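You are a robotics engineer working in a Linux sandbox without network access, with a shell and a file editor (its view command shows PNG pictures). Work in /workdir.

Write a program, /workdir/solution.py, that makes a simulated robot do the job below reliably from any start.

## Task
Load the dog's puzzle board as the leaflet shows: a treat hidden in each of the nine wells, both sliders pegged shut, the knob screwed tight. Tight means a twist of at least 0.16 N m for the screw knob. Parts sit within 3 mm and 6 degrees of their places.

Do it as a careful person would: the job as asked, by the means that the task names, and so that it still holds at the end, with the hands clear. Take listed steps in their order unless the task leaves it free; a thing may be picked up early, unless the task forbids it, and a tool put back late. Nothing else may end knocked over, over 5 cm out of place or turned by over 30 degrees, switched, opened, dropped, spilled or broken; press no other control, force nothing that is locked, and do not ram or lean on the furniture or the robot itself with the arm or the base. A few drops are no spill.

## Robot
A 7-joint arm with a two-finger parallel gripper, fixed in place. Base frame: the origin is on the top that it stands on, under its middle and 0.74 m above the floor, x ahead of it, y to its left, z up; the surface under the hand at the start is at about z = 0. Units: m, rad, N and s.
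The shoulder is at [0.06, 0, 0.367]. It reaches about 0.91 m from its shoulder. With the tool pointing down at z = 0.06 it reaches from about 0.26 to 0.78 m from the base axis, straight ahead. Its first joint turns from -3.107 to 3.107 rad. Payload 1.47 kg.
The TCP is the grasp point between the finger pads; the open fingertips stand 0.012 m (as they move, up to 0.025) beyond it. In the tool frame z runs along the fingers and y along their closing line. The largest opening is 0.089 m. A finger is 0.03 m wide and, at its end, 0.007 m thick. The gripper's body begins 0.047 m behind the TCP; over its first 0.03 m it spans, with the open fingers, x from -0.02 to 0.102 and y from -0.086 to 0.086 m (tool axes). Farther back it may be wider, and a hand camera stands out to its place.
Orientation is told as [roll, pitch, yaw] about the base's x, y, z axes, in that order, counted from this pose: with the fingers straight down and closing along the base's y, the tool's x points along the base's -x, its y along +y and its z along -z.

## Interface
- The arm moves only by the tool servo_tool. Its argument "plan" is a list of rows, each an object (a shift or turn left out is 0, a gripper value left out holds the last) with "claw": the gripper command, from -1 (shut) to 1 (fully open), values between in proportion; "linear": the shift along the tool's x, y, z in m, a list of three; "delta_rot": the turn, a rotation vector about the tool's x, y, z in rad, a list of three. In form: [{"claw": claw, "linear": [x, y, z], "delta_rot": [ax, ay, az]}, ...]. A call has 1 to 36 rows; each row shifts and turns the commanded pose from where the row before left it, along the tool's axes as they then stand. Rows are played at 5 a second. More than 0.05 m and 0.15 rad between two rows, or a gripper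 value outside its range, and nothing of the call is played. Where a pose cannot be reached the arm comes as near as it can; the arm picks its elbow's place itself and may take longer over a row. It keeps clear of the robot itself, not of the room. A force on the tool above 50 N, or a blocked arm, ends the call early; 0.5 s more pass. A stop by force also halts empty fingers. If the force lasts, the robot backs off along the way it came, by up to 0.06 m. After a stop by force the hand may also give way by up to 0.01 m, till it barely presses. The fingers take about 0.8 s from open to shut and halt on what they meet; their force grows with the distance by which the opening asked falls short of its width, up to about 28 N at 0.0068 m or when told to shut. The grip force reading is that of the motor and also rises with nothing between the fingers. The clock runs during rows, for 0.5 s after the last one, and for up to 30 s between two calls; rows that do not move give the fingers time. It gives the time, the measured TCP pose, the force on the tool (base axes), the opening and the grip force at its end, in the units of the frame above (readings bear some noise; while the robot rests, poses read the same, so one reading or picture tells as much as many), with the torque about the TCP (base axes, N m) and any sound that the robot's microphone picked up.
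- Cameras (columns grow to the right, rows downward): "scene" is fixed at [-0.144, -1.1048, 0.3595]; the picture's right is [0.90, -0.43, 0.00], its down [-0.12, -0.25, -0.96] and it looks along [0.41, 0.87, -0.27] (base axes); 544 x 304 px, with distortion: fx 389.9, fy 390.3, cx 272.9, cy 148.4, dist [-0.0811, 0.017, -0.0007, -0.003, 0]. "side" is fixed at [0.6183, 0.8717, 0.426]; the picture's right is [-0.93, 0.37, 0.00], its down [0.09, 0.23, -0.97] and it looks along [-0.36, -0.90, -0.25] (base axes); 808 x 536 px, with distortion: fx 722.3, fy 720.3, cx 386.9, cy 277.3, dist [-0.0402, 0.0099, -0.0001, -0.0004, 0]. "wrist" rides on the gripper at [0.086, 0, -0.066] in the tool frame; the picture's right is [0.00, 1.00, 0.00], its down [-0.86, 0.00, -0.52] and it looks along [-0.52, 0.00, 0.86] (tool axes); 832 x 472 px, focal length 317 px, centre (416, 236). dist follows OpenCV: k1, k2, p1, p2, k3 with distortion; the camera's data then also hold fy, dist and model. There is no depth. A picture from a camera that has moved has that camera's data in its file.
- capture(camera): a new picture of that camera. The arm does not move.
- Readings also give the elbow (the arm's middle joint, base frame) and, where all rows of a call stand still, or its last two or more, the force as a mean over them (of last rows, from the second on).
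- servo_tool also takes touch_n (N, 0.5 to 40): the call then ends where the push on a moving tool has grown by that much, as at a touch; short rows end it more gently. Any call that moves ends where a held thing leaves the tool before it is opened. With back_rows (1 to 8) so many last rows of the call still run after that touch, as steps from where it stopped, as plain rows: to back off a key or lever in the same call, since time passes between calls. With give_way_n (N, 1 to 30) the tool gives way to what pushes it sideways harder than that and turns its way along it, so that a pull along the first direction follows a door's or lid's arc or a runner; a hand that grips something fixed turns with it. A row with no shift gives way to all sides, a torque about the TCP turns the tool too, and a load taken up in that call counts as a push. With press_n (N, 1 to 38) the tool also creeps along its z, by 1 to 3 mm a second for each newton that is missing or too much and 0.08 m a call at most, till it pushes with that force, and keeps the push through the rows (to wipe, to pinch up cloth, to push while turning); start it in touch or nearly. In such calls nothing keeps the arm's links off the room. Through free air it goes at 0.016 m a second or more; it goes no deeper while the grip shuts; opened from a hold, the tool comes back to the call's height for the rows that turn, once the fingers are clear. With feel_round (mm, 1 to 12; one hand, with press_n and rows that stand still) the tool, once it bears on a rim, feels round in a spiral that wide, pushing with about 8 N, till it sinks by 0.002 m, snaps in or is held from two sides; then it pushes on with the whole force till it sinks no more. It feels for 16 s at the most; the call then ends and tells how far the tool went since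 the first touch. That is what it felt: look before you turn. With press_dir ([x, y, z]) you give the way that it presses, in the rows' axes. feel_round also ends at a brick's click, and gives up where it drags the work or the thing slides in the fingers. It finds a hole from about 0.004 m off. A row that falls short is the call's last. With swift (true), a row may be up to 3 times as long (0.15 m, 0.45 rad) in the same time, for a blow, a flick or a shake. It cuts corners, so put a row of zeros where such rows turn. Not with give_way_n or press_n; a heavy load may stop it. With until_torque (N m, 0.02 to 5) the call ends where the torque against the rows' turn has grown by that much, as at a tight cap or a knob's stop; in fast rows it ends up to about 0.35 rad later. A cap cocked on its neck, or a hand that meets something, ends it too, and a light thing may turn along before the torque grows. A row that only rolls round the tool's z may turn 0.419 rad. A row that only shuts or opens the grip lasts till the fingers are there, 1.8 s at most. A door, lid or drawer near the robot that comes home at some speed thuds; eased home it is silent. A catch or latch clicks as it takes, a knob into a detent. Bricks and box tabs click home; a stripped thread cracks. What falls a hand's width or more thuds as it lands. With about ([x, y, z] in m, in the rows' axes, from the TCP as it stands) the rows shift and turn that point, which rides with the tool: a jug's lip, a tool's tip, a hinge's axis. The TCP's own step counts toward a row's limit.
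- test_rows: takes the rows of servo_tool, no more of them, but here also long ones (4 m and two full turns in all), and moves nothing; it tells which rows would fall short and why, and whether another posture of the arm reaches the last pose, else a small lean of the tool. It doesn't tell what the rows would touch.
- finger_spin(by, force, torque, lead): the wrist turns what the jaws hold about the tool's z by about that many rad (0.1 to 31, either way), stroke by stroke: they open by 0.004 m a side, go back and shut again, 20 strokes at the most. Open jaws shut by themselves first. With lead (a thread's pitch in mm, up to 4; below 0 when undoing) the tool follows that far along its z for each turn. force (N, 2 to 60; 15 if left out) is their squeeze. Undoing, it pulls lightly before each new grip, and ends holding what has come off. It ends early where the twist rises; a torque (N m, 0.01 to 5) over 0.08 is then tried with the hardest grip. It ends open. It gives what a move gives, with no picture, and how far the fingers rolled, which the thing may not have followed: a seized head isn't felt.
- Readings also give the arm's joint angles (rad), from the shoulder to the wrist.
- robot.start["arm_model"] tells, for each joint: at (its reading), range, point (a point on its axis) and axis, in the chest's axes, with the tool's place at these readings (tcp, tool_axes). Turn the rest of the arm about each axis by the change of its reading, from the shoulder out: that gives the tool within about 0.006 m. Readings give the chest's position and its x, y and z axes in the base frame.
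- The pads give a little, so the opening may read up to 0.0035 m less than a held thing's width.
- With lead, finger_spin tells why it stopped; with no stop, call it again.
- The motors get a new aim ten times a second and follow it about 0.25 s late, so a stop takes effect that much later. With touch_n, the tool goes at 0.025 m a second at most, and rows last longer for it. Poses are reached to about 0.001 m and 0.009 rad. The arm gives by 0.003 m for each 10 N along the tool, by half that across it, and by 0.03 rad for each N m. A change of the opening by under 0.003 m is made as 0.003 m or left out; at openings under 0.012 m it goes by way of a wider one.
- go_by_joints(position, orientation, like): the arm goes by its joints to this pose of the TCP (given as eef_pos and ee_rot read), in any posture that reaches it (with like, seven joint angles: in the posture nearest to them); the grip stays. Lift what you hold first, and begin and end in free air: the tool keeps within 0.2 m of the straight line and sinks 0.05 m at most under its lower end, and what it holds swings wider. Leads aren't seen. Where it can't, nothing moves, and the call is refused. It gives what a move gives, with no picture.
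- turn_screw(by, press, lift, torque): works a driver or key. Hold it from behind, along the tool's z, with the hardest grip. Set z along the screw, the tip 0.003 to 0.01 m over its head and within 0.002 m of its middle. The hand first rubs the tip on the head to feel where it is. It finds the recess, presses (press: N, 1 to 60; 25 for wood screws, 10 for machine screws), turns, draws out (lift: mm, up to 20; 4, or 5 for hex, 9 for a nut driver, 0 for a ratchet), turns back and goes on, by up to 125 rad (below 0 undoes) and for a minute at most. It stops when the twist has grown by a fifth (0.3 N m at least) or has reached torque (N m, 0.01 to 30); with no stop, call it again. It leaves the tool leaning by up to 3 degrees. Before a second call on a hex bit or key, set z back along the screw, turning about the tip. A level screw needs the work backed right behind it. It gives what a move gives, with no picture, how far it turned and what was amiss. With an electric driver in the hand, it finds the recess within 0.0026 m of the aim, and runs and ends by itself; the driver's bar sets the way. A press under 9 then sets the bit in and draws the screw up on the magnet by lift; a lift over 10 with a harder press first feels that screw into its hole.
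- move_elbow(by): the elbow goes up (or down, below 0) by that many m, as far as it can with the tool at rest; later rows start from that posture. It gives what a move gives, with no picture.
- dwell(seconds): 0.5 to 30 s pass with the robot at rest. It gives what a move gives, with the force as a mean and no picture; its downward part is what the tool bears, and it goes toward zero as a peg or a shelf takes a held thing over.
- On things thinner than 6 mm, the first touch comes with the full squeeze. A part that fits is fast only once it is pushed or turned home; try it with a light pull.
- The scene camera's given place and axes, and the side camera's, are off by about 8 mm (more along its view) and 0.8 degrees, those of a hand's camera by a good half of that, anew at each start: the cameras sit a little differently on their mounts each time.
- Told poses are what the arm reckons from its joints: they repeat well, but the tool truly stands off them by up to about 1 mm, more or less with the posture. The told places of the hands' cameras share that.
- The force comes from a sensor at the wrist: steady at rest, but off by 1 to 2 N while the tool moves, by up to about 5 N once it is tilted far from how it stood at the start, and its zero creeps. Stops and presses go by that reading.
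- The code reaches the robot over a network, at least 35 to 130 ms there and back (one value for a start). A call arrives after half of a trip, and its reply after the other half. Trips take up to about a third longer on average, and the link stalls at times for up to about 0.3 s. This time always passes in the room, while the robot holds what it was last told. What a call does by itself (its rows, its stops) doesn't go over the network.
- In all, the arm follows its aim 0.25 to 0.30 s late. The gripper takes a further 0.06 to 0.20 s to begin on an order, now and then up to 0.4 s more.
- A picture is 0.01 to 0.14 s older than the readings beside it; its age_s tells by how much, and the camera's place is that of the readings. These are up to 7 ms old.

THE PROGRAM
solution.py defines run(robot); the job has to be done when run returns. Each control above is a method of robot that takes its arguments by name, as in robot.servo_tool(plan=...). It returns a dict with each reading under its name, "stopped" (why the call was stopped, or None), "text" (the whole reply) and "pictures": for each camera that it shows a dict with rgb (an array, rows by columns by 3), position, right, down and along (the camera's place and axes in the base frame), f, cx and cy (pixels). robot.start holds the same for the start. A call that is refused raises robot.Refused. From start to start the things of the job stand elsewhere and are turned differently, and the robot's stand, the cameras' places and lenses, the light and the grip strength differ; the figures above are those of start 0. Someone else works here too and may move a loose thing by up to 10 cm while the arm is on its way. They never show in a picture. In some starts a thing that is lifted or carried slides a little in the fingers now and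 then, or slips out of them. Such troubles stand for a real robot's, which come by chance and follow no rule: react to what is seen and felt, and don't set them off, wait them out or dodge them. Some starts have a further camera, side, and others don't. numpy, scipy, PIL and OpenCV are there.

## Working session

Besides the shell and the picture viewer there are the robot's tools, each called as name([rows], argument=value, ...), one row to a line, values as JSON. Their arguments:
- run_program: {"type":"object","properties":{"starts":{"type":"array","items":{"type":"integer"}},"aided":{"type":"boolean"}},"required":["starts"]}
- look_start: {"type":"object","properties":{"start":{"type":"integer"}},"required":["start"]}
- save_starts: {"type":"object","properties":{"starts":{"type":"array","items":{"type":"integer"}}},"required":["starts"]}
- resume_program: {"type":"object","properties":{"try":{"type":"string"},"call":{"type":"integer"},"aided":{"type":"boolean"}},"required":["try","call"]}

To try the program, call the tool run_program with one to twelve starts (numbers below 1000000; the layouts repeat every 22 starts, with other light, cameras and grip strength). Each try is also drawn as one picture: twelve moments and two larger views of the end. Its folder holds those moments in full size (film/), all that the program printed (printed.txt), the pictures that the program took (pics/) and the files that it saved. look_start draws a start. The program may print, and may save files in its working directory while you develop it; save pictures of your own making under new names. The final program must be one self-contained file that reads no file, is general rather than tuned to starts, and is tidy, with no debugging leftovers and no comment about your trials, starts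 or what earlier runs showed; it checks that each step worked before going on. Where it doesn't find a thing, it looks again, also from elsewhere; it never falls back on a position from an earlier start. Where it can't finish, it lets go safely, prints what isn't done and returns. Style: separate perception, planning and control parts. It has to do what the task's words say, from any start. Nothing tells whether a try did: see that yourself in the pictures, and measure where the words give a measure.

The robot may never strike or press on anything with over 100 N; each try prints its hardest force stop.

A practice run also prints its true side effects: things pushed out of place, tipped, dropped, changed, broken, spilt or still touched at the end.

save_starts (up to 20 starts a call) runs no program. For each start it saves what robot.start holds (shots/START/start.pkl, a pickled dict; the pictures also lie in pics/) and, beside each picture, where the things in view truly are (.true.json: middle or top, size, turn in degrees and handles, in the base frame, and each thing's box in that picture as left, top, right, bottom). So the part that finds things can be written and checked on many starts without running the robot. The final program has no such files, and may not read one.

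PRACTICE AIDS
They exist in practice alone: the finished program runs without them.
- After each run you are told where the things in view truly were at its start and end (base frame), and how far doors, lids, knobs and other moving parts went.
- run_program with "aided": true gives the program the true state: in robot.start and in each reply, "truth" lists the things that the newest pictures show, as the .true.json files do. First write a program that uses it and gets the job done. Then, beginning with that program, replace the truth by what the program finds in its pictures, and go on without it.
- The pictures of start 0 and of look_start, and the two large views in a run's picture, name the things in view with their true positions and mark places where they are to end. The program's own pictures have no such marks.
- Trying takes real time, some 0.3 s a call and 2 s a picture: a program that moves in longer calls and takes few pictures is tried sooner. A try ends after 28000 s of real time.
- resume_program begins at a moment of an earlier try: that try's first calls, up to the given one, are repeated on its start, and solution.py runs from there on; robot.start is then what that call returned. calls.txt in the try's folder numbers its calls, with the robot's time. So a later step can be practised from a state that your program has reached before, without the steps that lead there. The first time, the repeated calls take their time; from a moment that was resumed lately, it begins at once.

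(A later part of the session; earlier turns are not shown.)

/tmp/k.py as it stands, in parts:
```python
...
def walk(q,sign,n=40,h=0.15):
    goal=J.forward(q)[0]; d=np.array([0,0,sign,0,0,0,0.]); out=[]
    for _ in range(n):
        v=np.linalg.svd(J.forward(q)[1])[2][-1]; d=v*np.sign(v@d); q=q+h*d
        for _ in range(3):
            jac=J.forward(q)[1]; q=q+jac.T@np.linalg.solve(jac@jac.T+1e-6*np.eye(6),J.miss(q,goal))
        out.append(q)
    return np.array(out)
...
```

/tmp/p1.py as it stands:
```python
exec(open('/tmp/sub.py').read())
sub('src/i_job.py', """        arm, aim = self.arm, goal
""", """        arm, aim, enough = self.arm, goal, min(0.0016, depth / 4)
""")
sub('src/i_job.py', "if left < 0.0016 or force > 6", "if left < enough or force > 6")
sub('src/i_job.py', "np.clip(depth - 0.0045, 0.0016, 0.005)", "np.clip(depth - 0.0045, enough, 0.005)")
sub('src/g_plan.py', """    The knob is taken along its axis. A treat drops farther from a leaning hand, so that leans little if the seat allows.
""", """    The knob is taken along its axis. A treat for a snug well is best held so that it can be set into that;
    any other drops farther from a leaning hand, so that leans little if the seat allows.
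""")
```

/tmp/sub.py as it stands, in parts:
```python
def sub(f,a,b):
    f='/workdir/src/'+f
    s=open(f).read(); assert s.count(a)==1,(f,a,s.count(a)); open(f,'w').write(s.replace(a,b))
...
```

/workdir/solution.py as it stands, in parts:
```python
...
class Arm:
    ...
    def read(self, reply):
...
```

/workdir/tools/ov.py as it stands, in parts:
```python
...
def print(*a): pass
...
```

```bash
cd /workdir; cat src/d_board.py src/f_scene.py
```

```text
# =============================================================================
# Perception: the board, the camera's mount and the leaflet
# =============================================================================

def board_rims():
    """Points on the board's rims, and for each the level direction from wood into air."""
    points, away = [], []

    def line(a, b, direction):
        count = int(norm(np.subtract(b, a)) / 0.004)
        points.append(np.linspace((*a, BOARD_TOP), (*b, BOARD_TOP), count + 2)[1:-1])
        away.append(np.tile((*direction, 0.0), (count, 1)))

    def rectangle(x, y, half_x, half_y, sign):
        for s in (-1, 1):
            line((x - half_x, y + s * half_y), (x + half_x, y + s * half_y), (0, sign * s))
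            line((x + s * half_x, y - half_y), (x + s * half_x, y + half_y), (sign * s, 0))

    def circle(x, y, radius):
        points.append(ring(radius, BOARD_TOP) + (x, y, 0))
        away.append(-ring(1, 0))

    rectangle(0, 0, *BOARD_HALF, 1)
    for x, y in MIDDLE_WELLS:
        circle(x, y, WELL_RADIUS)
    for x, y in CUP_SEATS:
        circle(x, y, 0.0223)
    for x, y in POCKETS:
        rectangle(x, y, 0.0309, 0.0179, -1)
    for x in CHANNELS:
        line((x - 0.021, CHANNEL_ENDS[0]), (x + 0.021, CHANNEL_ENDS[0]), (0, 1))
        for s in (-1, 1):
            line((x + s * 0.0209, CHANNEL_ENDS[0]), (x + s * 0.0209, 0.0), (-s, 0))
    return np.vstack(points), np.vstack(away)


RIM_POINTS, RIM_AWAY = board_rims()


def board_edges(view, board, reach, hidden=None):
    """Looks for the step from bright wood to something darker near each rim point."""
    world = apply(board, RIM_POINTS)
    pixels = view.project(world)
    tangents = view.project(apply(board, RIM_POINTS + 1e-4 * np.cross(UP, RIM_AWAY))) - pixels
    normals = np.c_[tangents[:, 1], -tangents[:, 0]] / (np.linalg.norm(tangents, axis=1)[:, None] + 1e-12)
    airward = view.project(apply(board, RIM_POINTS + 1e-4 * RIM_AWAY)) - pixels
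    normals *= np.sign((normals * airward).sum(1))[:, None]
    blocked = view.fingers if hidden is None else view.fingers | hidden
    seen = view.inside(pixels, reach + 2) & ~view.lookup(blocked, pixels)
    pixels, normals = pixels[seen], normals[seen]
    offsets = np.arange(-reach - 1.5, reach + 1.6, 0.5)
    red = view.profiles(view.smooth[..., 0], pixels, normals, offsets)
    offset, strength = peak(red[:, :-4] - red[:, 4:], offsets[2:-2])
    good = strength > 9
    return Edges(view, RIM_POINTS[seen][good], (pixels + normals * offset[:, None])[good], normals[good],
                 int(seen.sum()))


def fit_board(view, board, hidden=None, reaches=(8, 4, 2)):
    """The board's pose as one view has it, and the share of its visible rims that agree.

    Height and tilt are fitted too, since they take up the error of the camera's own pose.
    """
    height, tilt = (0.001, 0.003) if view.calibrated else (0.012, 0.02)
    total = np.zeros(6)
    for reach in reaches:
        edges = board_edges(view, board @ motion(total), reach, hidden)
        if len(edges.points) < 40:
            return board, 0.0
        total = robust_fit(lambda x: edges.residuals(board @ motion(x)) / max(1, reach / 2), total, 0.5,
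                           (0.02, 0.02, height, tilt, tilt, 0.2))
    board = board @ motion(total)
    return board, edges.support(board, 1.2) / max(edges.sought, 100)


def rough_balance(view):
    """A calibration that undoes most of the colour cast of a wide view, whose bluest large area is the table."""
    colours = view.smooth[~view.fingers & (view.val > 0.4 * np.median(view.val))]
    order = np.argsort(colours[:, 2] / (colours[:, 0] + 1))
    colour = np.median(colours[order[int(0.8 * len(order)):int(0.93 * len(order))]], axis=0)
    return Calibration(None, view.gains * TABLE_COLOUR * colour[1] / colour)


def calibrate(sightings):
    """The calibration that brings all (view, board pose) pairs to one place and gives the wood its hue.

    Also gives that place and how far each sighting stays off it.
    """
    corners = cuboid((-0.12, 0.12), (-0.08, 0.08), (BOARD_TOP,))
    first = levelled(sightings[-1][1])

    def errors(x):
        place = apply(first @ flat_pose(x[6], x[7], 0, x[8]), corners)
        return np.array([apply(view.told @ motion(x[:6]) @ inverse(view.pose) @ board, corners) - place
                         for view, board in sightings])

    x = robust_fit(lambda x: errors(x).ravel() / 0.001, np.zeros(9), 3.0, (0.006,) * 3 + (0.01,) * 3 + (0.05, 0.05, 0.2), 8)
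    wood = np.vstack([view.smooth[view.silhouette([BOARD_SLAB.at(board).corners()]) & is_wood(view) & ~view.fingers]
                      for view, board in sightings])
    colour = np.median(wood[wood[:, 0] >= np.percentile(wood[:, 0], 40)], axis=0)
    calibration = Calibration(motion(x[:6]), sightings[-1][0].gains * WOOD_COLOUR * colour[1] / colour)
    return calibration, first @ flat_pose(x[6], x[7], 0, x[8]), np.linalg.norm(errors(x), axis=-1).mean(1)


def top_view(view, image, z, cell):
    """An image laid onto a level plane as a map, zero where the camera doesn't see it."""
    xs, ys = np.arange(*WORK_AREA[0], cell), np.arange(*WORK_AREA[1], cell)
    grid = np.stack([*np.meshgrid(xs, ys), np.full((len(ys), len(xs)), z)], -1)
    pixels = view.project(grid)
    seen = view.inside(pixels) & ~view.lookup(view.fingers, pixels)
    return (view.lookup(image, pixels) * seen).astype(np.float32), grid


def is_table(view):
    return view.tinted((190, 235), (0.13, 1))


def is_wood(view):
    return view.tinted((18, 56), (0.22, 0.7), 50)


def guess_boards(view, cell=0.005):
    """Poses where a wooden rectangle of the board's size lies on the blue table, the likeliest first."""
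    wood, grid = top_view(view, is_wood(view), BOARD_TOP, cell)
    table, _ = top_view(view, is_table(view), BOARD_TOP, cell)
    known, _ = top_view(view, np.ones(view.shape), BOARD_TOP, cell)
    span = np.arange(-46, 47) * cell
    patch = np.stack([*np.meshgrid(span, span), np.zeros((len(span), len(span)))], -1)
    guesses = []
    for yaw in np.arange(0, np.pi, np.pi / 45):
        outside = (np.abs(apply(turn(z=-yaw), patch))[..., :2] - BOARD_HALF).max(-1)
        core, border = (outside < 0).astype(np.float32), ((outside > 0) & (outside < 0.03)).astype(np.float32)
        score = (cv2.filter2D(1.5 * wood - 0.5 * known - table, -1, core / core.sum(), borderType=cv2.BORDER_CONSTANT)
                 + cv2.filter2D(table - 1.5 * wood, -1, border / border.sum(), borderType=cv2.BORDER_CONSTANT))
        best = np.unravel_index(score.argmax(), score.shape)
        guesses.append((float(score[best]), flat_pose(*grid[best][:2], 0, yaw)))
    guesses.sort(key=lambda g: -g[0])
    return [pose for score, pose in guesses[:3] if score > 0.45]


def find_board(view, expected=None, hide=lambda board: None):
    """The board's pose from a view of the hand's camera, or None. hide(board) masks what covers it."""
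    if expected is not None:
        for reaches in ((6, 3, 2), (20, 12, 6, 3, 2)):
            board, agreement = fit_board(view, expected, hide(expected), reaches)
            if agreement > 0.72:
                return board
    guesses = [pose @ turn(z=flip) for pose in guess_boards(view) for flip in (0, np.pi)]
    guesses = [pose for pose in guesses if expected is None or pose[:3, 0] @ expected[:3, 0] > 0]
    fits = [fit_board(view, pose, hide(pose), (14, 10, 6, 3, 2)) for pose in guesses]
    board, agreement = max(fits, key=lambda fit: fit[1], default=(None, 0))
    if agreement < 0.72 or expected is None and agreement < fit_board(view, board @ turn(z=np.pi), None, (2,))[1] + 0.1:
        return None
    return board


def is_paper(view):
    pale = (view.sat < 0.24) & ~is_table(view) & (view.val > 0.45 * np.percentile(view.val, 97))
    return cv2.morphologyEx(pale.astype(np.uint8), cv2.MORPH_CLOSE, np.ones((15, 15), np.uint8)) > 0


def find_leaflet(views, board):
    """The pose of the middle of the leaflet's foot, or None. Its face leans back toward its y."""
    across, along = (a.ravel() for a in np.meshgrid(np.linspace(-0.95, 0.95, 9), np.linspace(0.04, 0.96, 6)))
    edge = np.linspace(0.05, 0.95, 9)
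    around = np.vstack([np.c_[2 * edge - 1, 0 * edge + z] for z in (-0.04, 1.04)]
                       + [np.c_[0 * edge + x, edge] for x in (-1.05, 1.05)])
    flat = np.vstack([np.c_[across, along], around]) * (LEAFLET_HALF_WIDTH, LEAFLET_LENGTH)
    points = apply(turn(x=-LEAFLET_LEAN), np.c_[flat[:, 0], 0 * flat[:, 0], flat[:, 1]])
    on_face = np.arange(len(points)) < len(across)
    papers = [is_paper(view) for view in views]

    def scores(trials):
        poses = np.array([board @ flat_pose(x, y, 0, yaw) for x, y, yaw in trials])
        world = points @ poses[:, :3, :3].transpose(0, 2, 1) + poses[:, None, :3, 3]
        total = np.zeros(len(poses))
        for view, paper in zip(views, papers):
            pixels = view.project(world)
            seen, white = view.inside(pixels) & ~view.lookup(view.fingers, pixels), view.lookup(paper, pixels)
            total += (seen * np.where(on_face, np.where(white, 1, -1), np.where(white, -1, 0))).sum(1)
        return total

    best, value = np.array([0.0, 0.24, 0.0]), 0
    for span, counts in (((0.36, 0.18, 0.8), (19, 13, 13)), ((0.05, 0.04, 0.16), (9, 9, 9)), ((0.015, 0.012, 0.04), (7, 7, 7))):
        trials = best + np.array(list(itertools.product(*(np.linspace(-s, s, n) for s, n in zip(span, counts)))))
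        total = scores(trials)
        best, value = trials[total >= total.max()].mean(0), total.max()
    return board @ flat_pose(best[0], best[1], 0, best[2]) if value > 0.4 * len(across) else None


def find_table(views, cell=0.01):
    """The outline of the table as far as it was seen, and those points of it that lie on a true edge."""
    maps = [(top_view(v, is_table(v), 0, cell), top_view(v, np.ones(v.shape), 0, cell)[0]) for v in views]
    grid = maps[0][0][1]
    blue, seen = sum(m[0][0] for m in maps) > 0, sum(m[1] for m in maps) > 0
    solid = cv2.morphologyEx(blue.astype(np.uint8), cv2.MORPH_OPEN, np.ones((5, 5), np.uint8))
    count, labels, stats, _ = cv2.connectedComponentsWithStats(solid)
    if count < 2:
        raise Setback("no table in sight")
    areas = stats[1:, cv2.CC_STAT_AREA]
    table = np.isin(labels, 1 + np.flatnonzero(areas > 0.25 * areas.max()))
    outline = cv2.convexHull(grid[table][:, :2].astype(np.float32))[:, 0].astype(float)
    surrounded = cv2.erode(seen.astype(np.uint8), np.ones((7, 7), np.uint8)) > 0
    border = grid[table & surrounded][:, :2]
    return outline, border[polygon_distance(border, outline) > -cell]


def find_wall(outline, border, board):
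    """The wall along the table's edge behind the board as an obstacle, or None if that edge wasn't seen."""
    best, wall = 15, None
    for yaw in yaw_of(board) + np.linspace(-0.6, 0.6, 49):
        back = np.array([-np.sin(yaw), np.cos(yaw)])
        depth = (outline @ back).max()
        count = (border @ back > depth - 0.012).sum()
        if count > best:
            best, wall = count, Prism(flat_pose(*(back * (depth + 0.5)), 0, yaw), 3.0, 0.5, 0.0, 2.0)
    return wall


# =============================================================================
# Perception: what is known about the table
# =============================================================================

class Scene:
    def __init__(self):
        self.board = self.leaflet = self.wall = self.table = None
        self.loose = []
        self.filled = []
        self.last_seen = {}  # for each kind, where one of them went missing
        self.overviews = []

    def parts(self, kind):
        return [thing for thing in self.loose if thing.kind is kind]

    def forget(self, thing):
        self.loose.remove(thing)
        self.last_seen[thing.kind] = thing.pose[:3, 3]

    def ground(self, carved=False):
        """What a part may lie on: the table, the board and the parts in their seats."""
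        if self.board is None:
            return [TABLE]
        found = [CarvedBoard(self.board) if carved and body is BOARD_SLAB else body.at(self.board) for body in BOARD_BODY]
        return [TABLE] + found + [body.at(self.board @ seat.home()) for seat in self.filled for body in seat.kind.bodies]

    def obstacles(self, but=None, carved=False):
        found = self.ground(carved) + [ROBOT_PLATE, ROBOT_FOOT, ROBOT_COLUMN]
        found += [] if self.leaflet is None else [LEAFLET_BODY.at(self.leaflet)]
        found += [] if self.wall is None else [self.wall]
        return found + [body.at(t.pose) for t in self.loose if t is not but for body in t.kind.bodies]

    def map_room(self, views):
        self.overviews = views
        self.leaflet = find_leaflet(views, self.board)
        self.table, border = find_table(views)
        self.wall = find_wall(self.table, border, self.board)

    def table_points(self, spacing, inset):
        """A grid of points on the table, so far inside its edges."""
        grid = cuboid(np.arange(*WORK_AREA[0], spacing), np.arange(*WORK_AREA[1], spacing), (0.0,))
        return grid[polygon_distance(grid[:, :2], self.table) < -inset]

    def bare_points(self, room):
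        """Points of the table with that much bare top round them."""
        points = self.table_points(0.03, room)
        discs = points[:, None] + np.vstack([ring(room, 0, 16), ring(room / 2, 0, 8)])
        bare = np.zeros(discs.shape[:2], bool)
        for view in self.overviews:
            pixels = view.project(discs)
            bare |= view.inside(pixels) & view.lookup(is_table(view), pixels)
        low = [o for o in self.obstacles() if o is not TABLE]
        return points[bare.all(1) & (np.min([o.distance(points + (0, 0, 0.01)) for o in low], axis=0) > room)]

    def fixtures(self, view):
        """The pixels that the robot and the leaflet cover."""
        hulls = [body.corners() for body in (ROBOT_PLATE, ROBOT_FOOT, ROBOT_COLUMN)]
        if self.leaflet is not None:
            hulls.append(LEAFLET_BODY.at(self.leaflet).corners())
        return view.fingers | view.silhouette(hulls, 2)

    def covers(self, view, board, kinds=KINDS):
        """The pixels that the parts of these kinds on the board cover."""
        seats = [seat for seat in self.filled if seat.kind is not TREAT and seat.kind in kinds]
        return view.silhouette([hull for seat in seats for hull in seat.kind.at(board @ seat.home())], 4)

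    def track_board(self, view, hidden):
        """The board as this view has it, or None; a shift of the board is taken over."""
        hidden = hidden | self.fixtures(view)
        if board_edges(view, self.board, 2, hidden).sought < 90 and is_wood(view).mean() < 0.08:
            return None
        board = find_board(view, self.board, lambda pose: hidden | self.covers(view, pose))
        if board is not None:
            self.board = levelled(board)
        return board

    def seated(self, view, board, seat):
        """The pose of the part that this view shows in a seat, or None."""
        if board is None:
            return None
        if seat.kind is TREAT:
            return board @ seat.home() if holds_treat(view, board, seat, view.fingers) else None
        above = [s for s in self.filled if s.floor + s.kind.height > seat.floor + 0.013 and s.kind is not seat.kind]
        hulls = [hull for s in above for hull in s.kind.at(board @ s.home())]
        hulls += [rail.at(board).corners() for rail in RAILS if seat.slide]
        return find_in_seat(view, board, seat, view.fingers | view.silhouette(hulls, 2) & ~colour_of(view, seat.kind))

    def shows_filled(self, view, board, seat):
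        """Whether this view shows a seat's part right in its place."""
        pose = self.seated(view, board, seat)
        if pose is None:
            return False
        error = inverse(board @ seat.home()) @ pose
        return norm(error[:2, 3]) < 0.0026 and (not seat.keyed or abs(yaw_of(error)) < 0.09)

    def shows_entered(self, view, board, seat):
        """The same, but a slider may be anywhere in its channel and the knob anywhere on its post."""
        if seat.slide:
            return self.seated(view, board, seat) is not None
        heights = (0.007, 0.0105, 0.0035, 0.0) if seat.kind is KNOB else (0.0,)
        return any(self.shows_filled(view, board, replace(seat, floor=seat.floor + height)) for height in heights)

    def floor_finder(self, view):
        """A function that tells the height of what is under a part at a pixel: the board, the tray or the table."""
        table = is_table(view)

        def floor_at(pixel, kind):
            if BOARD_SLAB.at(self.board).distance(view.on_plane(pixel, BOARD_TOP + 0.005)) < 0.006:
                return BOARD_TOP
            around = view.project(view.on_plane(pixel, 0.01) + ring(0.022, 0.0))
            return TRAY_FLOOR if kind is TREAT and view.lookup(table, around).mean() < 0.5 else 0.0

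        return floor_at

    def explained(self, view, kind, things):
        """The pixels that the fixtures, the filled wells, the seated parts of a kind and these things account for."""
        hulls = [hull for thing in things for hull in thing.kind.at(thing.pose)]
        hulls += [apply(self.board @ seat.home(), lathe((WELL_RADIUS, 0), (WELL_RADIUS, TREAT.height)))
                  for seat in self.filled if seat.kind is TREAT]
        return self.fixtures(view) | self.covers(view, self.board, [kind]) | view.silhouette(hulls, 3)

    def unexplained(self, view, kind, known):
        """The patches of a kind's colour over the table that none of the known things accounts for."""
        found = patches(view, kind, self.explained(view, kind, known), self.floor_finder(view))
        return [(mask, place) for mask, place in found if polygon_distance(place[None, :2], self.table) < 0.02]

    def notice(self, view, hidden):
        """Brings the things that stand on the table up to date: adds, moves and forgets them."""
        hidden = hidden | self.fixtures(view)
        for thing in [thing for thing in self.loose if thing.stray]:
            shown, coloured = coverage(view, thing.kind, thing.pose, hidden)
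            if shown > 0.7 and coloured < 0.2:
                self.forget(thing)
            elif shown > 0.3 and coloured > 0.55:
                thing.seen_in = view
            hidden = hidden | view.silhouette(thing.kind.at(thing.pose), 4)
        hidden = hidden | self.covers(view, self.board) | view.silhouette([BOARD_SLAB.at(self.board).corners()], 1)
        admit_glare(view, hidden)
        floor_at = self.floor_finder(view)
        for kind in KINDS:
            found = [pose for pose in find_parts(view, kind, hidden, floor_at) if self.plausible(view, kind, pose)]
            poses, taken = list(found), view.silhouette([hull for pose in found for hull in kind.at(pose)], 2)
            for thing in [thing for thing in self.parts(kind) if not thing.stray]:
                distances = [gap(pose, thing.pose) for pose in poses]
                if min(distances, default=1) < 0.016:
                    pose = poses.pop(int(np.argmin(distances)))
                    change = wrap(yaw_of(pose) - yaw_of(thing.pose), kind.period) if kind.period else 0.0
                    thing.pose, thing.seen_in = flat_pose(*pose[:3, 3], yaw_of(thing.pose) + change), view
                    thing.sightings += 1
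                elif is_gone(view, thing, hidden, taken) or any(gap(pose, thing.pose) < 0.016 for pose in found):
                    self.forget(thing)
            least_shown = 0.95 if kind is KNOB else 0.0
            self.loose += [Thing(kind, pose, view) for pose in poses if coverage(view, kind, pose, hidden)[0] > least_shown]
            hidden = hidden | view.silhouette([hull for t in self.parts(kind) for hull in kind.at(t.pose)], 2)

    def plausible(self, view, kind, pose):
        """Whether a find is on the table, near and not seen too flatly. The knob, dark as a shadow, needs table round it."""
        if polygon_distance(pose[None, :2, 3], self.table) > 0.02 or norm(pose[:3, 3] - view.eye) > min(0.7, 2.5 * view.eye[2]):
            return False
        if kind is KNOB:
            around = view.project(apply(pose, ring(0.03, 0.0)))
            return (view.lookup(is_table(view) & ~view.fingers, around) & view.inside(around)).mean() > 0.4
        return pose[2, 3] < BOARD_TOP and (kind is not BLOCK or bone_shown(view, pose) > -0.7)
```

```bash
cd /workdir; cat src/e_parts.py; cat tools/build.sh; sed -n 280,292p src/i_job.py
```

```text
# =============================================================================
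# Perception: the loose parts
# =============================================================================

def colour_of(view, kind):
    """The pixels that have this kind's colour, with the holes in their patches filled."""
    if kind not in view.masks:
        table = view.tinted((190, 235), (0.13, 0.42))
        hue, sat, val = ([np.median(c[table]) for c in (view.hue, view.sat, view.val)] if table.sum() > 3000
                         else (211, 0.29, np.percentile(view.val, 60)))
        if kind is BLOCK:
            mask = view.tinted((205, 240), (0.3, 1)) & ((view.sat - sat) / 0.13 + (view.hue - hue) / 8 > 1.2)
        elif kind is KNOB:
            mask = (view.sat < 0.15) & (view.val < 0.85 * val) | (view.sat < 0.4) & (view.val < 0.36 * val)
            mask &= ~view.fingers
        elif kind is TREAT:
            mask = view.tinted((5, 25), (0.3, 0.66), 50) | view.tinted((3, 25), (0.42, 0.78), 18) & (view.val <= 50)
        else:
            mask = view.tinted(*{CUP: ((-14, 9), (0.48, 1)), BAR: ((16, 29.5), (0.54, 1), 70),
                                 PEG: ((37.5, 64), (0.42, 1), 45), SLIDER: ((95, 165), (0.2, 1), 25)}[kind])
        contours, _ = cv2.findContours(grown(grown(mask, -1), 1).astype(np.uint8), cv2.RETR_EXTERNAL, cv2.CHAIN_APPROX_SIMPLE)
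        view.masks[kind] = cv2.drawContours(np.zeros(view.shape, np.uint8), contours, -1, 1, cv2.FILLED) > 0
    return view.masks[kind]


def admit_glare(view, hidden):
    """Lets pale orange and yellow count as a glaring bar or peg. The board, which looks alike, has to be hidden."""
    for kind, hues in ((BAR, (16, 44)), (PEG, (44, 70))):
        pale = view.tinted(hues, (0.22, 1), 170) & ~hidden
        view.masks[kind] = colour_of(view, kind) | grown(grown(pale, -2), 2)


def part_edges(view, kind, pose, reach, hidden):
    """Looks for the step from the part's colour to its surroundings along its outline and its bore."""
    points, normals = view.outline(kind.at(pose))
    rim = np.zeros(len(points), bool)
    if kind.bore:
        circle = apply(pose, ring(kind.bore, kind.height if pose[2, 2] > 0 else 0.0, 48))
        along = view.project(np.roll(circle, -1, 0)) - view.project(np.roll(circle, 1, 0))
        inward = unit(np.c_[along[:, 1], -along[:, 0]])
        inward *= np.sign(((view.project(circle).mean(0) - view.project(circle)) * inward).sum(1))[:, None]
        points, normals, rim = np.vstack([points, circle]), np.vstack([normals, inward]), np.r_[rim, np.ones(48, bool)]
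    pixels = view.project(points)
    seen = view.inside(pixels, reach + 2) & ~view.lookup(hidden, pixels) & ~view.lookup(hidden, pixels + 2 * normals)
    points, pixels, normals, rim = points[seen], pixels[seen], normals[seen], rim[seen]
    offsets = np.arange(-reach - 2.5, reach + 2.6, 0.5)
    colours = np.stack([view.profiles(view.smooth[..., c], pixels, normals, offsets) for c in range(3)])
    step = np.linalg.norm(colours[..., 2:-6] - colours[..., 6:-2], axis=0)
    member = view.profiles(colour_of(view, kind).astype(np.float32), pixels, normals, offsets)
    leaves = (member[:, :-8] - member[:, 8:] > 0.3) | rim[:, None]
    offset, strength = peak(step, offsets[4:-4], np.where(leaves, 1.0, 0.3 if reach <= 2 else 0.0))
    good = strength > 10
    return Edges(view, apply(inverse(pose), points[good]), (pixels + normals * offset[:, None])[good], normals[good],
                 int(seen.sum()))


def fit_part(sights, kind, pose, frame, spread, reaches):
    """A part's pose moved onto its edges, and the share of its visible outline that agrees.

    sights are (view, hidden pixels) pairs; spread tells how far the part may shift along and turn about frame's axes.
    """
    local, total = inverse(frame) @ pose, np.zeros(6)
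    for reach in reaches:
        found = [part_edges(view, kind, frame @ motion(total) @ local, reach, hidden) for view, hidden in sights]
        count = sum(len(edges.points) for edges in found)
        if count < 8:
            return pose, 0.0
        noise = max(1, reach / 2) * max(1, np.sqrt(count / 40))
        total = robust_fit(lambda x: np.concatenate([e.residuals(frame @ motion(x) @ local) for e in found]) / noise,
                           total, max(0.6, reach / 3) / noise, spread, 3)
    pose = frame @ motion(total) @ local
    return pose, sum(edges.support(pose, 1.3) for edges in found) / sum(edges.sought for edges in found)


def fit_resting(view, kind, pose, hidden):
    return fit_part([(view, hidden)], kind, pose, shift(*pose[:3, 3]), (0.02, 0.02, 1e-6, 1e-6, 1e-6, 0.3), (6, 3, 2))


def fit_held(view, kind, held, bumped):
    """A held part's pose in the tool's frame from where it was last, or None if it isn't seen there.

    It may sit firmly, have slid down the fingers or have tipped, which is likely only if it has bumped into something.
    """
    frame = view.tool @ shift(z=tip_reach(view.opening) - 0.006)
    firm = (0.001, 0.0006, 0.0004, 0.002, 0.004, 0.03), (6, 3, 2), 0.0
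    slid = (0.0005, 0.0006, 0.004, 0.002, 0.004, 0.03), (14, 8, 5, 3, 2), 0.17
    tipped = (0.002, 0.0006, 0.005, 0.005, 0.1, 0.1), (20, 12, 6, 3, 2), 0.22 if bumped else 0.45
    best, best_score = None, 0.0
    for spread, reaches, doubt in (firm, slid, tipped):
        pose, agreement = fit_part([(view, view.fingers)], kind, view.tool @ held, frame, spread, reaches)
        if agreement > 0.5 and agreement - doubt > best_score:
            best, best_score = inverse(view.tool) @ pose, agreement - doubt
            print('   held', kind.name, doubt, round(agreement, 2), (best - held)[:3, 3] * 1e3, np.degrees(rotvec(inverse(held) @ best)))  #DBG
    return best


def coverage(view, kind, pose, hidden):
    """How much of a part at this pose would be in sight, and how much of that has its colour."""
    stencil, low = view.stencil(kind.at(pose))
    shown = crop((~hidden).astype(np.uint8), low, stencil.shape[::-1]) & stencil
    coloured = grown(crop(colour_of(view, kind).astype(np.uint8), low, stencil.shape[::-1]), 1) & shown
    return shown.sum() / stencil.sum(), coloured.sum() / max(shown.sum(), 1)


def is_gone(view, thing, hidden, taken):
    """Whether a thing's place is well in sight and, but for the pixels taken by other finds, lacks its colour."""
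    kind, pose = thing.kind, thing.pose
    return (view.stencil(kind.at(pose))[0].sum() > 300 and coverage(view, kind, pose, hidden)[0] > 0.7
            and coverage(view, kind, pose, hidden | taken)[1] < 0.3)


def match_part(view, kind, evidence, pixel, floor):
    """The upright pose near a pixel whose silhouette gathers the most evidence."""
    def put(rest, pixel):
        middle = apply(rest, (0, 0, kind.height / 2))
        return shift(*(view.on_plane(pixel, floor + middle[2]) - middle)) @ rest

    def slide(rest, pixel, share):
        stencil, low = view.stencil(kind.at(put(rest, pixel)))
        size = np.array(stencil.shape[::-1])
        play = np.ceil(size * share).astype(int) + 2
        scores = cv2.matchTemplate(crop(evidence, low - play, size + 2 * play), stencil.astype(np.float32), cv2.TM_CCORR)
        pull = np.hypot(*np.meshgrid(*(np.arange(-p, p + 1) for p in play)))
        _, score, _, at = cv2.minMaxLoc(scores - 0.3 * pull)
        return score, rest, pixel + at - play

    yaws = np.arange(0, kind.period, np.pi / 20) if kind.period else [0.0]
    for share in (0.6,) + (0.2,) * 6:
        before = pixel
        _, rest, pixel = max((slide(turn(z=yaw), pixel, share) for yaw in yaws), key=lambda match: match[0])
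        if norm(pixel - before) < 3:
            break
    return put(rest, slide(rest, pixel, 0.1)[2])


def other_colours(view, kind):
    """The pixels of bright parts of other kinds, which may stand in front of one of this kind."""
    others = [colour_of(view, other) for other in (CUP, BLOCK, SLIDER, PEG) if other is not kind]
    return np.any(others, axis=0) & ~colour_of(view, kind)


def find_parts(view, kind, hidden, floor_at):
    """Poses of the upright parts of a kind in a view. floor_at(pixel, kind) gives the height of what is under one."""
    left, found = colour_of(view, kind) & ~hidden, []
    hidden = hidden | other_colours(view, kind)
    evidence = np.where(left, 1.0, np.where(hidden, -0.05, -1.0)).astype(np.float32)
    count, labels, stats, _ = cv2.connectedComponentsWithStats(left.astype(np.uint8))
    for label in 1 + np.flatnonzero(stats[1:, cv2.CC_STAT_AREA] > 30):
        patch = labels == label
        for _ in range(3):
            depth = cv2.distanceTransform(patch.astype(np.uint8), cv2.DIST_L2, 3)
            pixel = np.array(cv2.minMaxLoc(depth)[3], float)
            floor = floor_at(pixel, kind)
            area = view.stencil(kind.at(shift(*view.on_plane(pixel, floor))))[0].sum()
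            if not 0.25 * area < patch.sum() < 4 * area:
                break
            pose, agreement = fit_resting(view, kind, match_part(view, kind, evidence, pixel, floor), hidden)
            shown, coloured = coverage(view, kind, pose, hidden)
            covered = view.silhouette(kind.at(pose), 2)
            if shown > 0.55 and coloured > 0.62 and agreement > 0.6 and all(gap(pose, p) > 0.014 for p in found):
                found.append(pose)
                evidence[covered] = -0.05
            patch = grown(grown(patch & ~covered, -2), 2)
            if not patch.any():
                break
    return found


def holds_treat(view, board, seat, hidden):
    """Whether a treat is seen down in its well, with nothing of it out on the rim."""
    def within(radius, low, high):
        return view.silhouette([apply(board @ shift(seat.x, seat.y), lathe((radius, low), (radius, high)))])

    top = seat.floor + TREAT.height
    well = within(WELL_RADIUS, seat.rim, max(seat.rim, top)) & within(WELL_RADIUS, seat.floor, top)
    treat = colour_of(view, TREAT) & ~hidden
    inside, outside = (treat & well).sum(), (treat & within(0.026, seat.rim, seat.rim + 0.016) & ~grown(well, 2)).sum()
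    face = within(TREAT.widths[0] / 2, top, top).sum()
    print('   well', round(inside / max(face, 1), 2), round(outside / max(face, 1), 2))  #DBG
    return inside > 0.5 * face > 0 and outside < 0.12 * inside


def find_in_seat(view, board, seat, hidden):
    """The pose of a part that is down in its seat, a slider anywhere along its channel; None if none is seen there."""
    sunk = min(seat.rim, BOARD_TOP) - seat.floor
    hulls = [np.c_[hull[:, :2], np.maximum(hull[:, 2], min(sunk, hull[:, 2].max()))] for hull in seat.kind.hulls]
    shown, spread = replace(seat.kind, hulls=hulls), (0.003, 0.003, 1e-6, 1e-6, 1e-6, 0.1)
    view.masks[shown] = colour_of(view, seat.kind)
    starts = [board @ seat.home() @ shift(y=y) for y in np.linspace(0, seat.slide, 1 + int(abs(seat.slide) / 0.004))]
    fits = [fit_part([(view, hidden)], shown, start, start, spread, (6, 3, 2)) for start in starts]
    fits = [(pose, agreement, *coverage(view, shown, pose, hidden)) for pose, agreement in fits]
    pose, agreement, in_sight, coloured = max(fits, key=lambda fit: fit[1] + fit[3])
    print('   seat', seat.name, np.round([agreement, in_sight, coloured, np.degrees(yaw_of(inverse(starts[0]) @ pose))], 2), (inverse(starts[0]) @ pose)[:2, 3] * 1e3)  #DBG
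    return pose if in_sight > 0.4 and coloured > 0.7 and agreement > max(0.5, 1.45 - coloured) else None


# =============================================================================
# Perception: parts that lie anyhow
# =============================================================================

def patches(view, kind, hidden, floor_at):
    """The patches of a kind's colour that are of about a part's size, each with about where that part would be."""
    mask = grown(grown(colour_of(view, kind) & ~hidden, -2), 2)
    count, labels, stats, middles = cv2.connectedComponentsWithStats(mask.astype(np.uint8))
    for label in range(1, count):
        place = view.on_plane(middles[label], floor_at(middles[label], kind) + 0.01)
        area = view.stencil(kind.at(shift(*place)))[0].sum()
        if 0.25 * area < stats[label, cv2.CC_STAT_AREA] < 3.5 * area and norm(place - view.eye) < 0.7:
            yield labels == label, place


def triangulate(views, masks):
    """The point nearest to the rays through the masks' middles."""
    rays = [unit(view.on_plane(np.argwhere(mask).mean(0)[::-1], 0) - view.eye) for view, mask in zip(views, masks)]
    across = [np.eye(3) - np.outer(ray, ray) for ray in rays]
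    return np.linalg.lstsq(np.vstack(across), np.concatenate([a @ view.eye for a, view in zip(across, views)]), rcond=None)[0]


def orientations(kind):
    """Turns that come within some 15 degrees of every way in which a part may lie."""
    spins = np.arange(0, kind.period, np.pi / 8) if kind.period else [0.0]
    for tilt in np.radians(np.arange(0, 91 if kind in (TREAT, PEG, BAR, BLOCK) else 181, 22.5)):
        for heading in np.linspace(0, 2 * np.pi, 1 + int(15 * np.sin(tilt)), endpoint=False):
            for spin in spins:
                yield turn(z=heading) @ turn(y=tilt) @ turn(z=spin - heading)


def most_upright(kind, pose, views):
    """Of the poses that look alike, the one to reckon with; a round part gets its y axis level."""
    middle = shift(z=kind.height / 2)
    flips = [np.eye(4)] + [turn(x=np.pi)] * (kind in (TREAT, PEG, BAR, BLOCK))
    flips += [turn(*axis) for axis in np.pi / 2 * np.vstack([np.eye(3)[:2], -np.eye(3)[:2]])] * (kind is TREAT)
    pose = max((pose @ middle @ flip @ inverse(middle) for flip in flips),
               key=lambda p: p[2, 2] * 0.01 + (sum(bone_shown(view, p) for view in views) if kind is BLOCK else 0))
    return pose if kind.period else pose @ turn(z=np.arctan2(pose[2, 1], pose[2, 0]))


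def bone_shown(view, pose):
    """Above zero where a block's top shows its white bone, below where it is plain, 0 where it faces away."""
    shaft = apply(pose, np.linspace((-0.015, 0, BLOCK.height), (0.015, 0, BLOCK.height), 9))
    pixels = view.project(shaft)
    if unit(view.eye - shaft[4]) @ pose[:3, 2] < 0.25:
        return 0.0
    seen = view.inside(pixels) & ~view.lookup(view.fingers, pixels)
    return float((seen * np.where(view.lookup(view.sat, pixels) < 0.25, 1, -1)).mean())


def fit_stray(kind, sights, masks, ground):
    """The pose of a part that lies anyhow on these obstacles, from its patches in several views, or None."""
    views = [view for view, _ in sights]
    centre, middle = triangulate(views, masks), shift(z=-kind.height * (0.35 if kind in (SLIDER, CUP) else 0.5))
    evidence = [np.where(mask, 1.0, np.where(hidden, -0.05, -1.0)).astype(np.float32) for mask, (_, hidden) in zip(masks, sights)]

    def overlap(pose):
        stencils = [view.stencil(kind.at(pose)) for view in views]
        return sum((crop(e, low, stencil.shape[::-1]) * stencil).sum() for e, (stencil, low) in zip(evidence, stencils))

    def refine(pose):
        pose, agreement = fit_part(sights, kind, pose, shift(*centre), (0.01,) * 3 + (0.3,) * 3, (14, 10, 6, 3, 2))
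        pose = most_upright(kind, pose, views)
        share = overlap(pose) / sum(mask.sum() for mask in masks)
        return pose, agreement, share

    def score(fit):
        pose, agreement, share = fit
        clear = min(o.distance(apply(pose, kind.corners)).min() for o in ground)
        return agreement + share - 100 * max(0, -clear - 0.002) - 30 * np.clip(clear - 0.002, 0, 0.005)

    trials = sorted((shift(*centre) @ rest @ middle for rest in orientations(kind)), key=overlap, reverse=True)
    fits = [refine(pose) for pose in trials[:14]]
    if kind is KNOB:
        knurl = shift(z=KNOB.pinches[0][1])
        fits += [refine(pose @ knurl @ turn(x=np.pi) @ inverse(knurl)) for pose, _, _ in fits[:4]]
    pose, agreement, share = best = max(fits, key=score)
    print('   stray', kind.name, pose[:3, 3], 'tilt', round(np.degrees(tilt_of(pose))), np.round([agreement, share, score(best)], 2))  #DBG
    if agreement < 0.45 or share < 0.5:
        return None
    return levelled(pose, pose[2, 3]) if tilt_of(pose) < 0.06 else pose
#!/bin/bash
cd /workdir
if [ "$1" = final ]; then cat src/*.py | grep -v '#DBG$' > solution.py; else cat src/*.py tools/devtail.py > solution.py; fi
python3 -c "import ast;ast.parse(open('solution.py').read())" && wc -l solution.py
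        """Brings the open hand over the first of these grips that the arm gets to. Gives that grip, or None."""
        return next((grip for grip in grips[:6] if self.travel(grip.tool(HOVER), grip.width + JAW_PLAY)), None)

    def take(self, grips):
        """Takes a loose thing by one of these grips. Tells whether there was a way to one."""
        grip = self.hover(grips)
        if grip is None:
            return False
        thing = grip.thing
        self.sight(thing)
        if not grip.has_room(self.scene.obstacles(thing, carved=True)):
            raise Setback(f"something is in the way at the {thing.kind.name}")
        self.close_on(grip)
```

```bash
cd /workdir; sed -i "s#'src/#'#" /tmp/p1.py; python3 /tmp/p1.py; grep -n "enough" src/i_job.py; tools/build.sh final; cat > /tmp/lint.py <<'E'
import ast,re,collections
src=open('/workdir/solution.py').read()
t=ast.parse(src)
names=collections.Counter(re.findall(r'[A-Za-z_][A-Za-z_0-9]*',re.sub(r'""".*?"""','',src,flags=re.S)))
defs=set()
for n in ast.walk(t):
    if isinstance(n,(ast.FunctionDef,ast.ClassDef)): defs.add(n.name)
    if isinstance(n,ast.Name) and isinstance(n.ctx,ast.Store): defs.add(n.id)
    if isinstance(n,ast.Attribute) and isinstance(n.ctx,ast.Store): defs.add(n.attr)
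    if isinstance(n,ast.Import): defs|={a.asname or a.name for a in n.names}
    if isinstance(n,ast.ImportFrom): defs|={a.asname or a.name for a in n.names}
    if isinstance(n,ast.arg): defs.add(n.arg)
print('once:',[d for d in defs if names[d]<2])
# unused locals / args
for f in ast.walk(t):
    if isinstance(f,ast.FunctionDef):
        loads={n.id for n in ast.walk(f) if isinstance(n,ast.Name) and isinstance(n.ctx,ast.Load)}
        st={n.id for n in ast.walk(f) if isinstance(n,ast.Name) and isinstance(n.ctx,ast.Store)}|{a.arg for a in f.args.args}
        u=[x for x in st-loads if x not in('_','self')]
        if u: print(f.name,u)
# attributes stored never loaded
ld={n.attr for n in ast.walk(t) if isinstance(n,ast.Attribute) and isinstance(n.ctx,ast.Load)}
print('attrs:',{n.attr for n in ast.walk(t) if isinstance(n,ast.Attribute) and isinstance(n.ctx,ast.Store)}-ld)
L=src.split('\n')
print(collections.Counter(min(len(l)//5*5,140) for l in L if len(l)>115))
for i,l in enumerate(L):
    if len(l)>125: print(i+1,len(l))
E
python3 /tmp/lint.py; grep -n "print(" solution.py
```

```text
185:            raise Setback("the board wasn't seen from enough sides")
454:        arm, aim, enough = self.arm, goal, min(0.0016, depth / 4)
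460:            if left < enough or force > 6 and left > depth - 0.003:
463:        return left < np.clip(depth - 0.0045, enough, 0.005)
2518 solution.py
once: ['box_distance', 'contextlib']
find_parts ['count']
fit_stray ['best']
put ['arm']
attrs: {'force'}
Counter({115: 46, 120: 24, 125: 16, 130: 2})
254 127
694 128
750 126
942 126
978 130
1163 128
1463 128
1553 126
1674 133
1713 126
1714 128
1942 129
1967 126
2034 128
2488:            print(f"Setback: {setback}.")
2518:    print(f"Not done: {', '.join(job.undone())}." if job.undone() else "Done: the board is loaded.")
```

```bash
cd /workdir; grep -n "contextlib\|box_distance\|\.force\b" tools/devtail.py tools/lib.py | head; for f in src/*.py; do awk -v f=$f 'length($0)>120 && $0 !~ /#DBG$/ {print f":"NR": "$0}' $f; done
```

```text
src/b_models.py:72:         return apply(self.pose, cuboid((-self.half_x, self.half_x), (-self.half_y, self.half_y), (self.bottom, self.top)))
src/b_models.py:87: LEAFLET_BODY = Prism(turn(x=-LEAFLET_LEAN) @ shift(y=0.04), LEAFLET_HALF_WIDTH + 0.008, 0.046, -0.01, LEAFLET_LENGTH + 0.008)
src/b_models.py:123: SLIDER = Kind("slider", [bevelled_box(0.0205, 0.0205, 0.0085, 0.0009), lathe((0.008, 0.0085), (0.008, 0.030), (0.007, 0.031))],
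src/b_models.py:189: RECESSES = ([cylinder(SNUG_WELL_RADIUS if s.snug else WELL_RADIUS, s.floor, 1, s.x, s.y) for s in SEATS if s.kind is TREAT]
src/b_models.py:192:             + [Prism(shift(x, np.mean(CHANNEL_ENDS)), 0.0209, np.ptp(CHANNEL_ENDS) / 2, CHANNEL_FLOOR, 1) for x in CHANNELS])
src/c_view.py:9:     """How the hand's camera truly sits, from its told pose, if that is known; and the gains that undo the colour cast."""
src/d_board.py:99:     x = robust_fit(lambda x: errors(x).ravel() / 0.001, np.zeros(9), 3.0, (0.006,) * 3 + (0.01,) * 3 + (0.05, 0.05, 0.2), 8)
src/d_board.py:186:     for span, counts in (((0.36, 0.18, 0.8), (19, 13, 13)), ((0.05, 0.04, 0.16), (9, 9, 9)), ((0.015, 0.012, 0.04), (7, 7, 7))):
src/e_parts.py:23:         contours, _ = cv2.findContours(grown(grown(mask, -1), 1).astype(np.uint8), cv2.RETR_EXTERNAL, cv2.CHAIN_APPROX_SIMPLE)
src/e_parts.py:124:         scores = cv2.matchTemplate(crop(evidence, low - play, size + 2 * play), stencil.astype(np.float32), cv2.TM_CCORR)
src/e_parts.py:218:     return np.linalg.lstsq(np.vstack(across), np.concatenate([a @ view.eye for a, view in zip(across, views)]), rcond=None)[0]
src/e_parts.py:254:     evidence = [np.where(mask, 1.0, np.where(hidden, -0.05, -1.0)).astype(np.float32) for mask, (_, hidden) in zip(masks, sights)]
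src/f_scene.py:26:         found = [CarvedBoard(self.board) if carved and body is BOARD_SLAB else body.at(self.board) for body in BOARD_BODY]
src/f_scene.py:27:         return [TABLE] + found + [body.at(self.board @ seat.home()) for seat in self.filled for body in seat.kind.bodies]
src/f_scene.py:155:             self.loose += [Thing(kind, pose, view) for pose in poses if coverage(view, kind, pose, hidden)[0] > least_shown]
src/f_scene.py:159:         """Whether a find is on the table, near and not seen too flatly. The knob, dark as a shadow, needs table round it."""
src/f_scene.py:160:         if polygon_distance(pose[None, :2, 3], self.table) > 0.02 or norm(pose[:3, 3] - view.eye) > min(0.7, 2.5 * view.eye[2]):
src/g_plan.py:77:             balls += [(x, s * (inner + y), tip - z, 0) for y, z in ((0, 0), (0.007, 0), (0.0105, 0.014), (0.0105, 0.026))]
src/g_plan.py:288:         """0 with the elbow up; it grows toward the joints' limits, the robot's body, tall obstacles and a flipped wrist."""
src/g_plan.py:295:         return (posture[2] - ELBOW_SWING) ** 2 + 6 * (np.maximum(0, 1 - room) ** 2).sum() + 40 * crossed ** 2 + 9 * flipped ** 2
src/g_plan.py:342: DIP, DIP_LEAN, DIP_PLAY = 0.003, 0.4, 0.004  # how deep a treat is set into a snug well, the hand's lean, how far it opens
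src/g_plan.py:385:     backs = cuboid(np.linspace(-0.015, 0.015, 16), ((width + DIP_PLAY) / 2 + 0.007,), tip_reach(width) - np.arange(7) * 0.002)
src/g_plan.py:431:     upward, axial = (pose_cost(hover, balls, obstacles, 0.004) for hover in (raised(poses, HOVER), poses @ shift(z=-HOVER)))
src/g_plan.py:506:     poses = np.array([hand_pose((u, 0, z), 0, lean) @ shift(x, 0, depth - tip_reach(width)) for lean, (u, z), (x, depth) in choices])
src/g_plan.py:545:     costs = pose_cost(raised(poses, 0.02), balls, obstacles, 0.012) + np.linalg.norm(poses[:, :3, 3] - current[:3, 3], axis=1)
src/g_plan.py:546:     costs += 3 * np.abs(radius - 0.45) + 60 * np.maximum(0, np.abs(radius - 0.45) - 0.15) + np.maximum(0, np.abs(azimuth) - 1.8)
src/h_control.py:74:             hop = max(1, len(list(itertools.takewhile(lambda p: self.joints.wander(self.posture, p) < leeway, postures))))
src/i_job.py:38:         """Goes to a pose by a clear way. Tells whether there was one. An arm that stands badly may get worse by slack."""
src/i_job.py:129:             turning = 0.3 * abs(swivel(pose) - swivel(self.arm.tool)) if swivelled is None else 3 * abs(swivel(pose) - swivelled)
src/i_job.py:133:         for pose in viewpoints(np.asarray(target, float), distance, self.balls(opening), self.scene.obstacles(), wish)[:4]:
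src/i_job.py:154:             inward = [a for a in left if abs(a) < 2.4 and polygon_distance(from_polar(radius, a, 0)[None, :2], table) < -0.12]
src/i_job.py:213:         spots = sorted((p for p in scene.table_points(0.2, 0.0) if 0.15 < polar(p)[0] < 0.9), key=lambda p: norm(p - origin))
src/i_job.py:223:             places += sorted((place for _, place in scene.unexplained(view, kind, scene.loose)), key=lambda p: norm(p - origin))
src/i_job.py:240:             found = [] if view is None else [p for p in scene.unexplained(view, kind, known) if norm(p[1] - place) < 0.04]
src/i_job.py:568:         return sorted(found, key=lambda g: g.cost + 2 * g.thing.misses + 3 * (g.thing.sightings < 2) - 10 * g.thing.stray)
```

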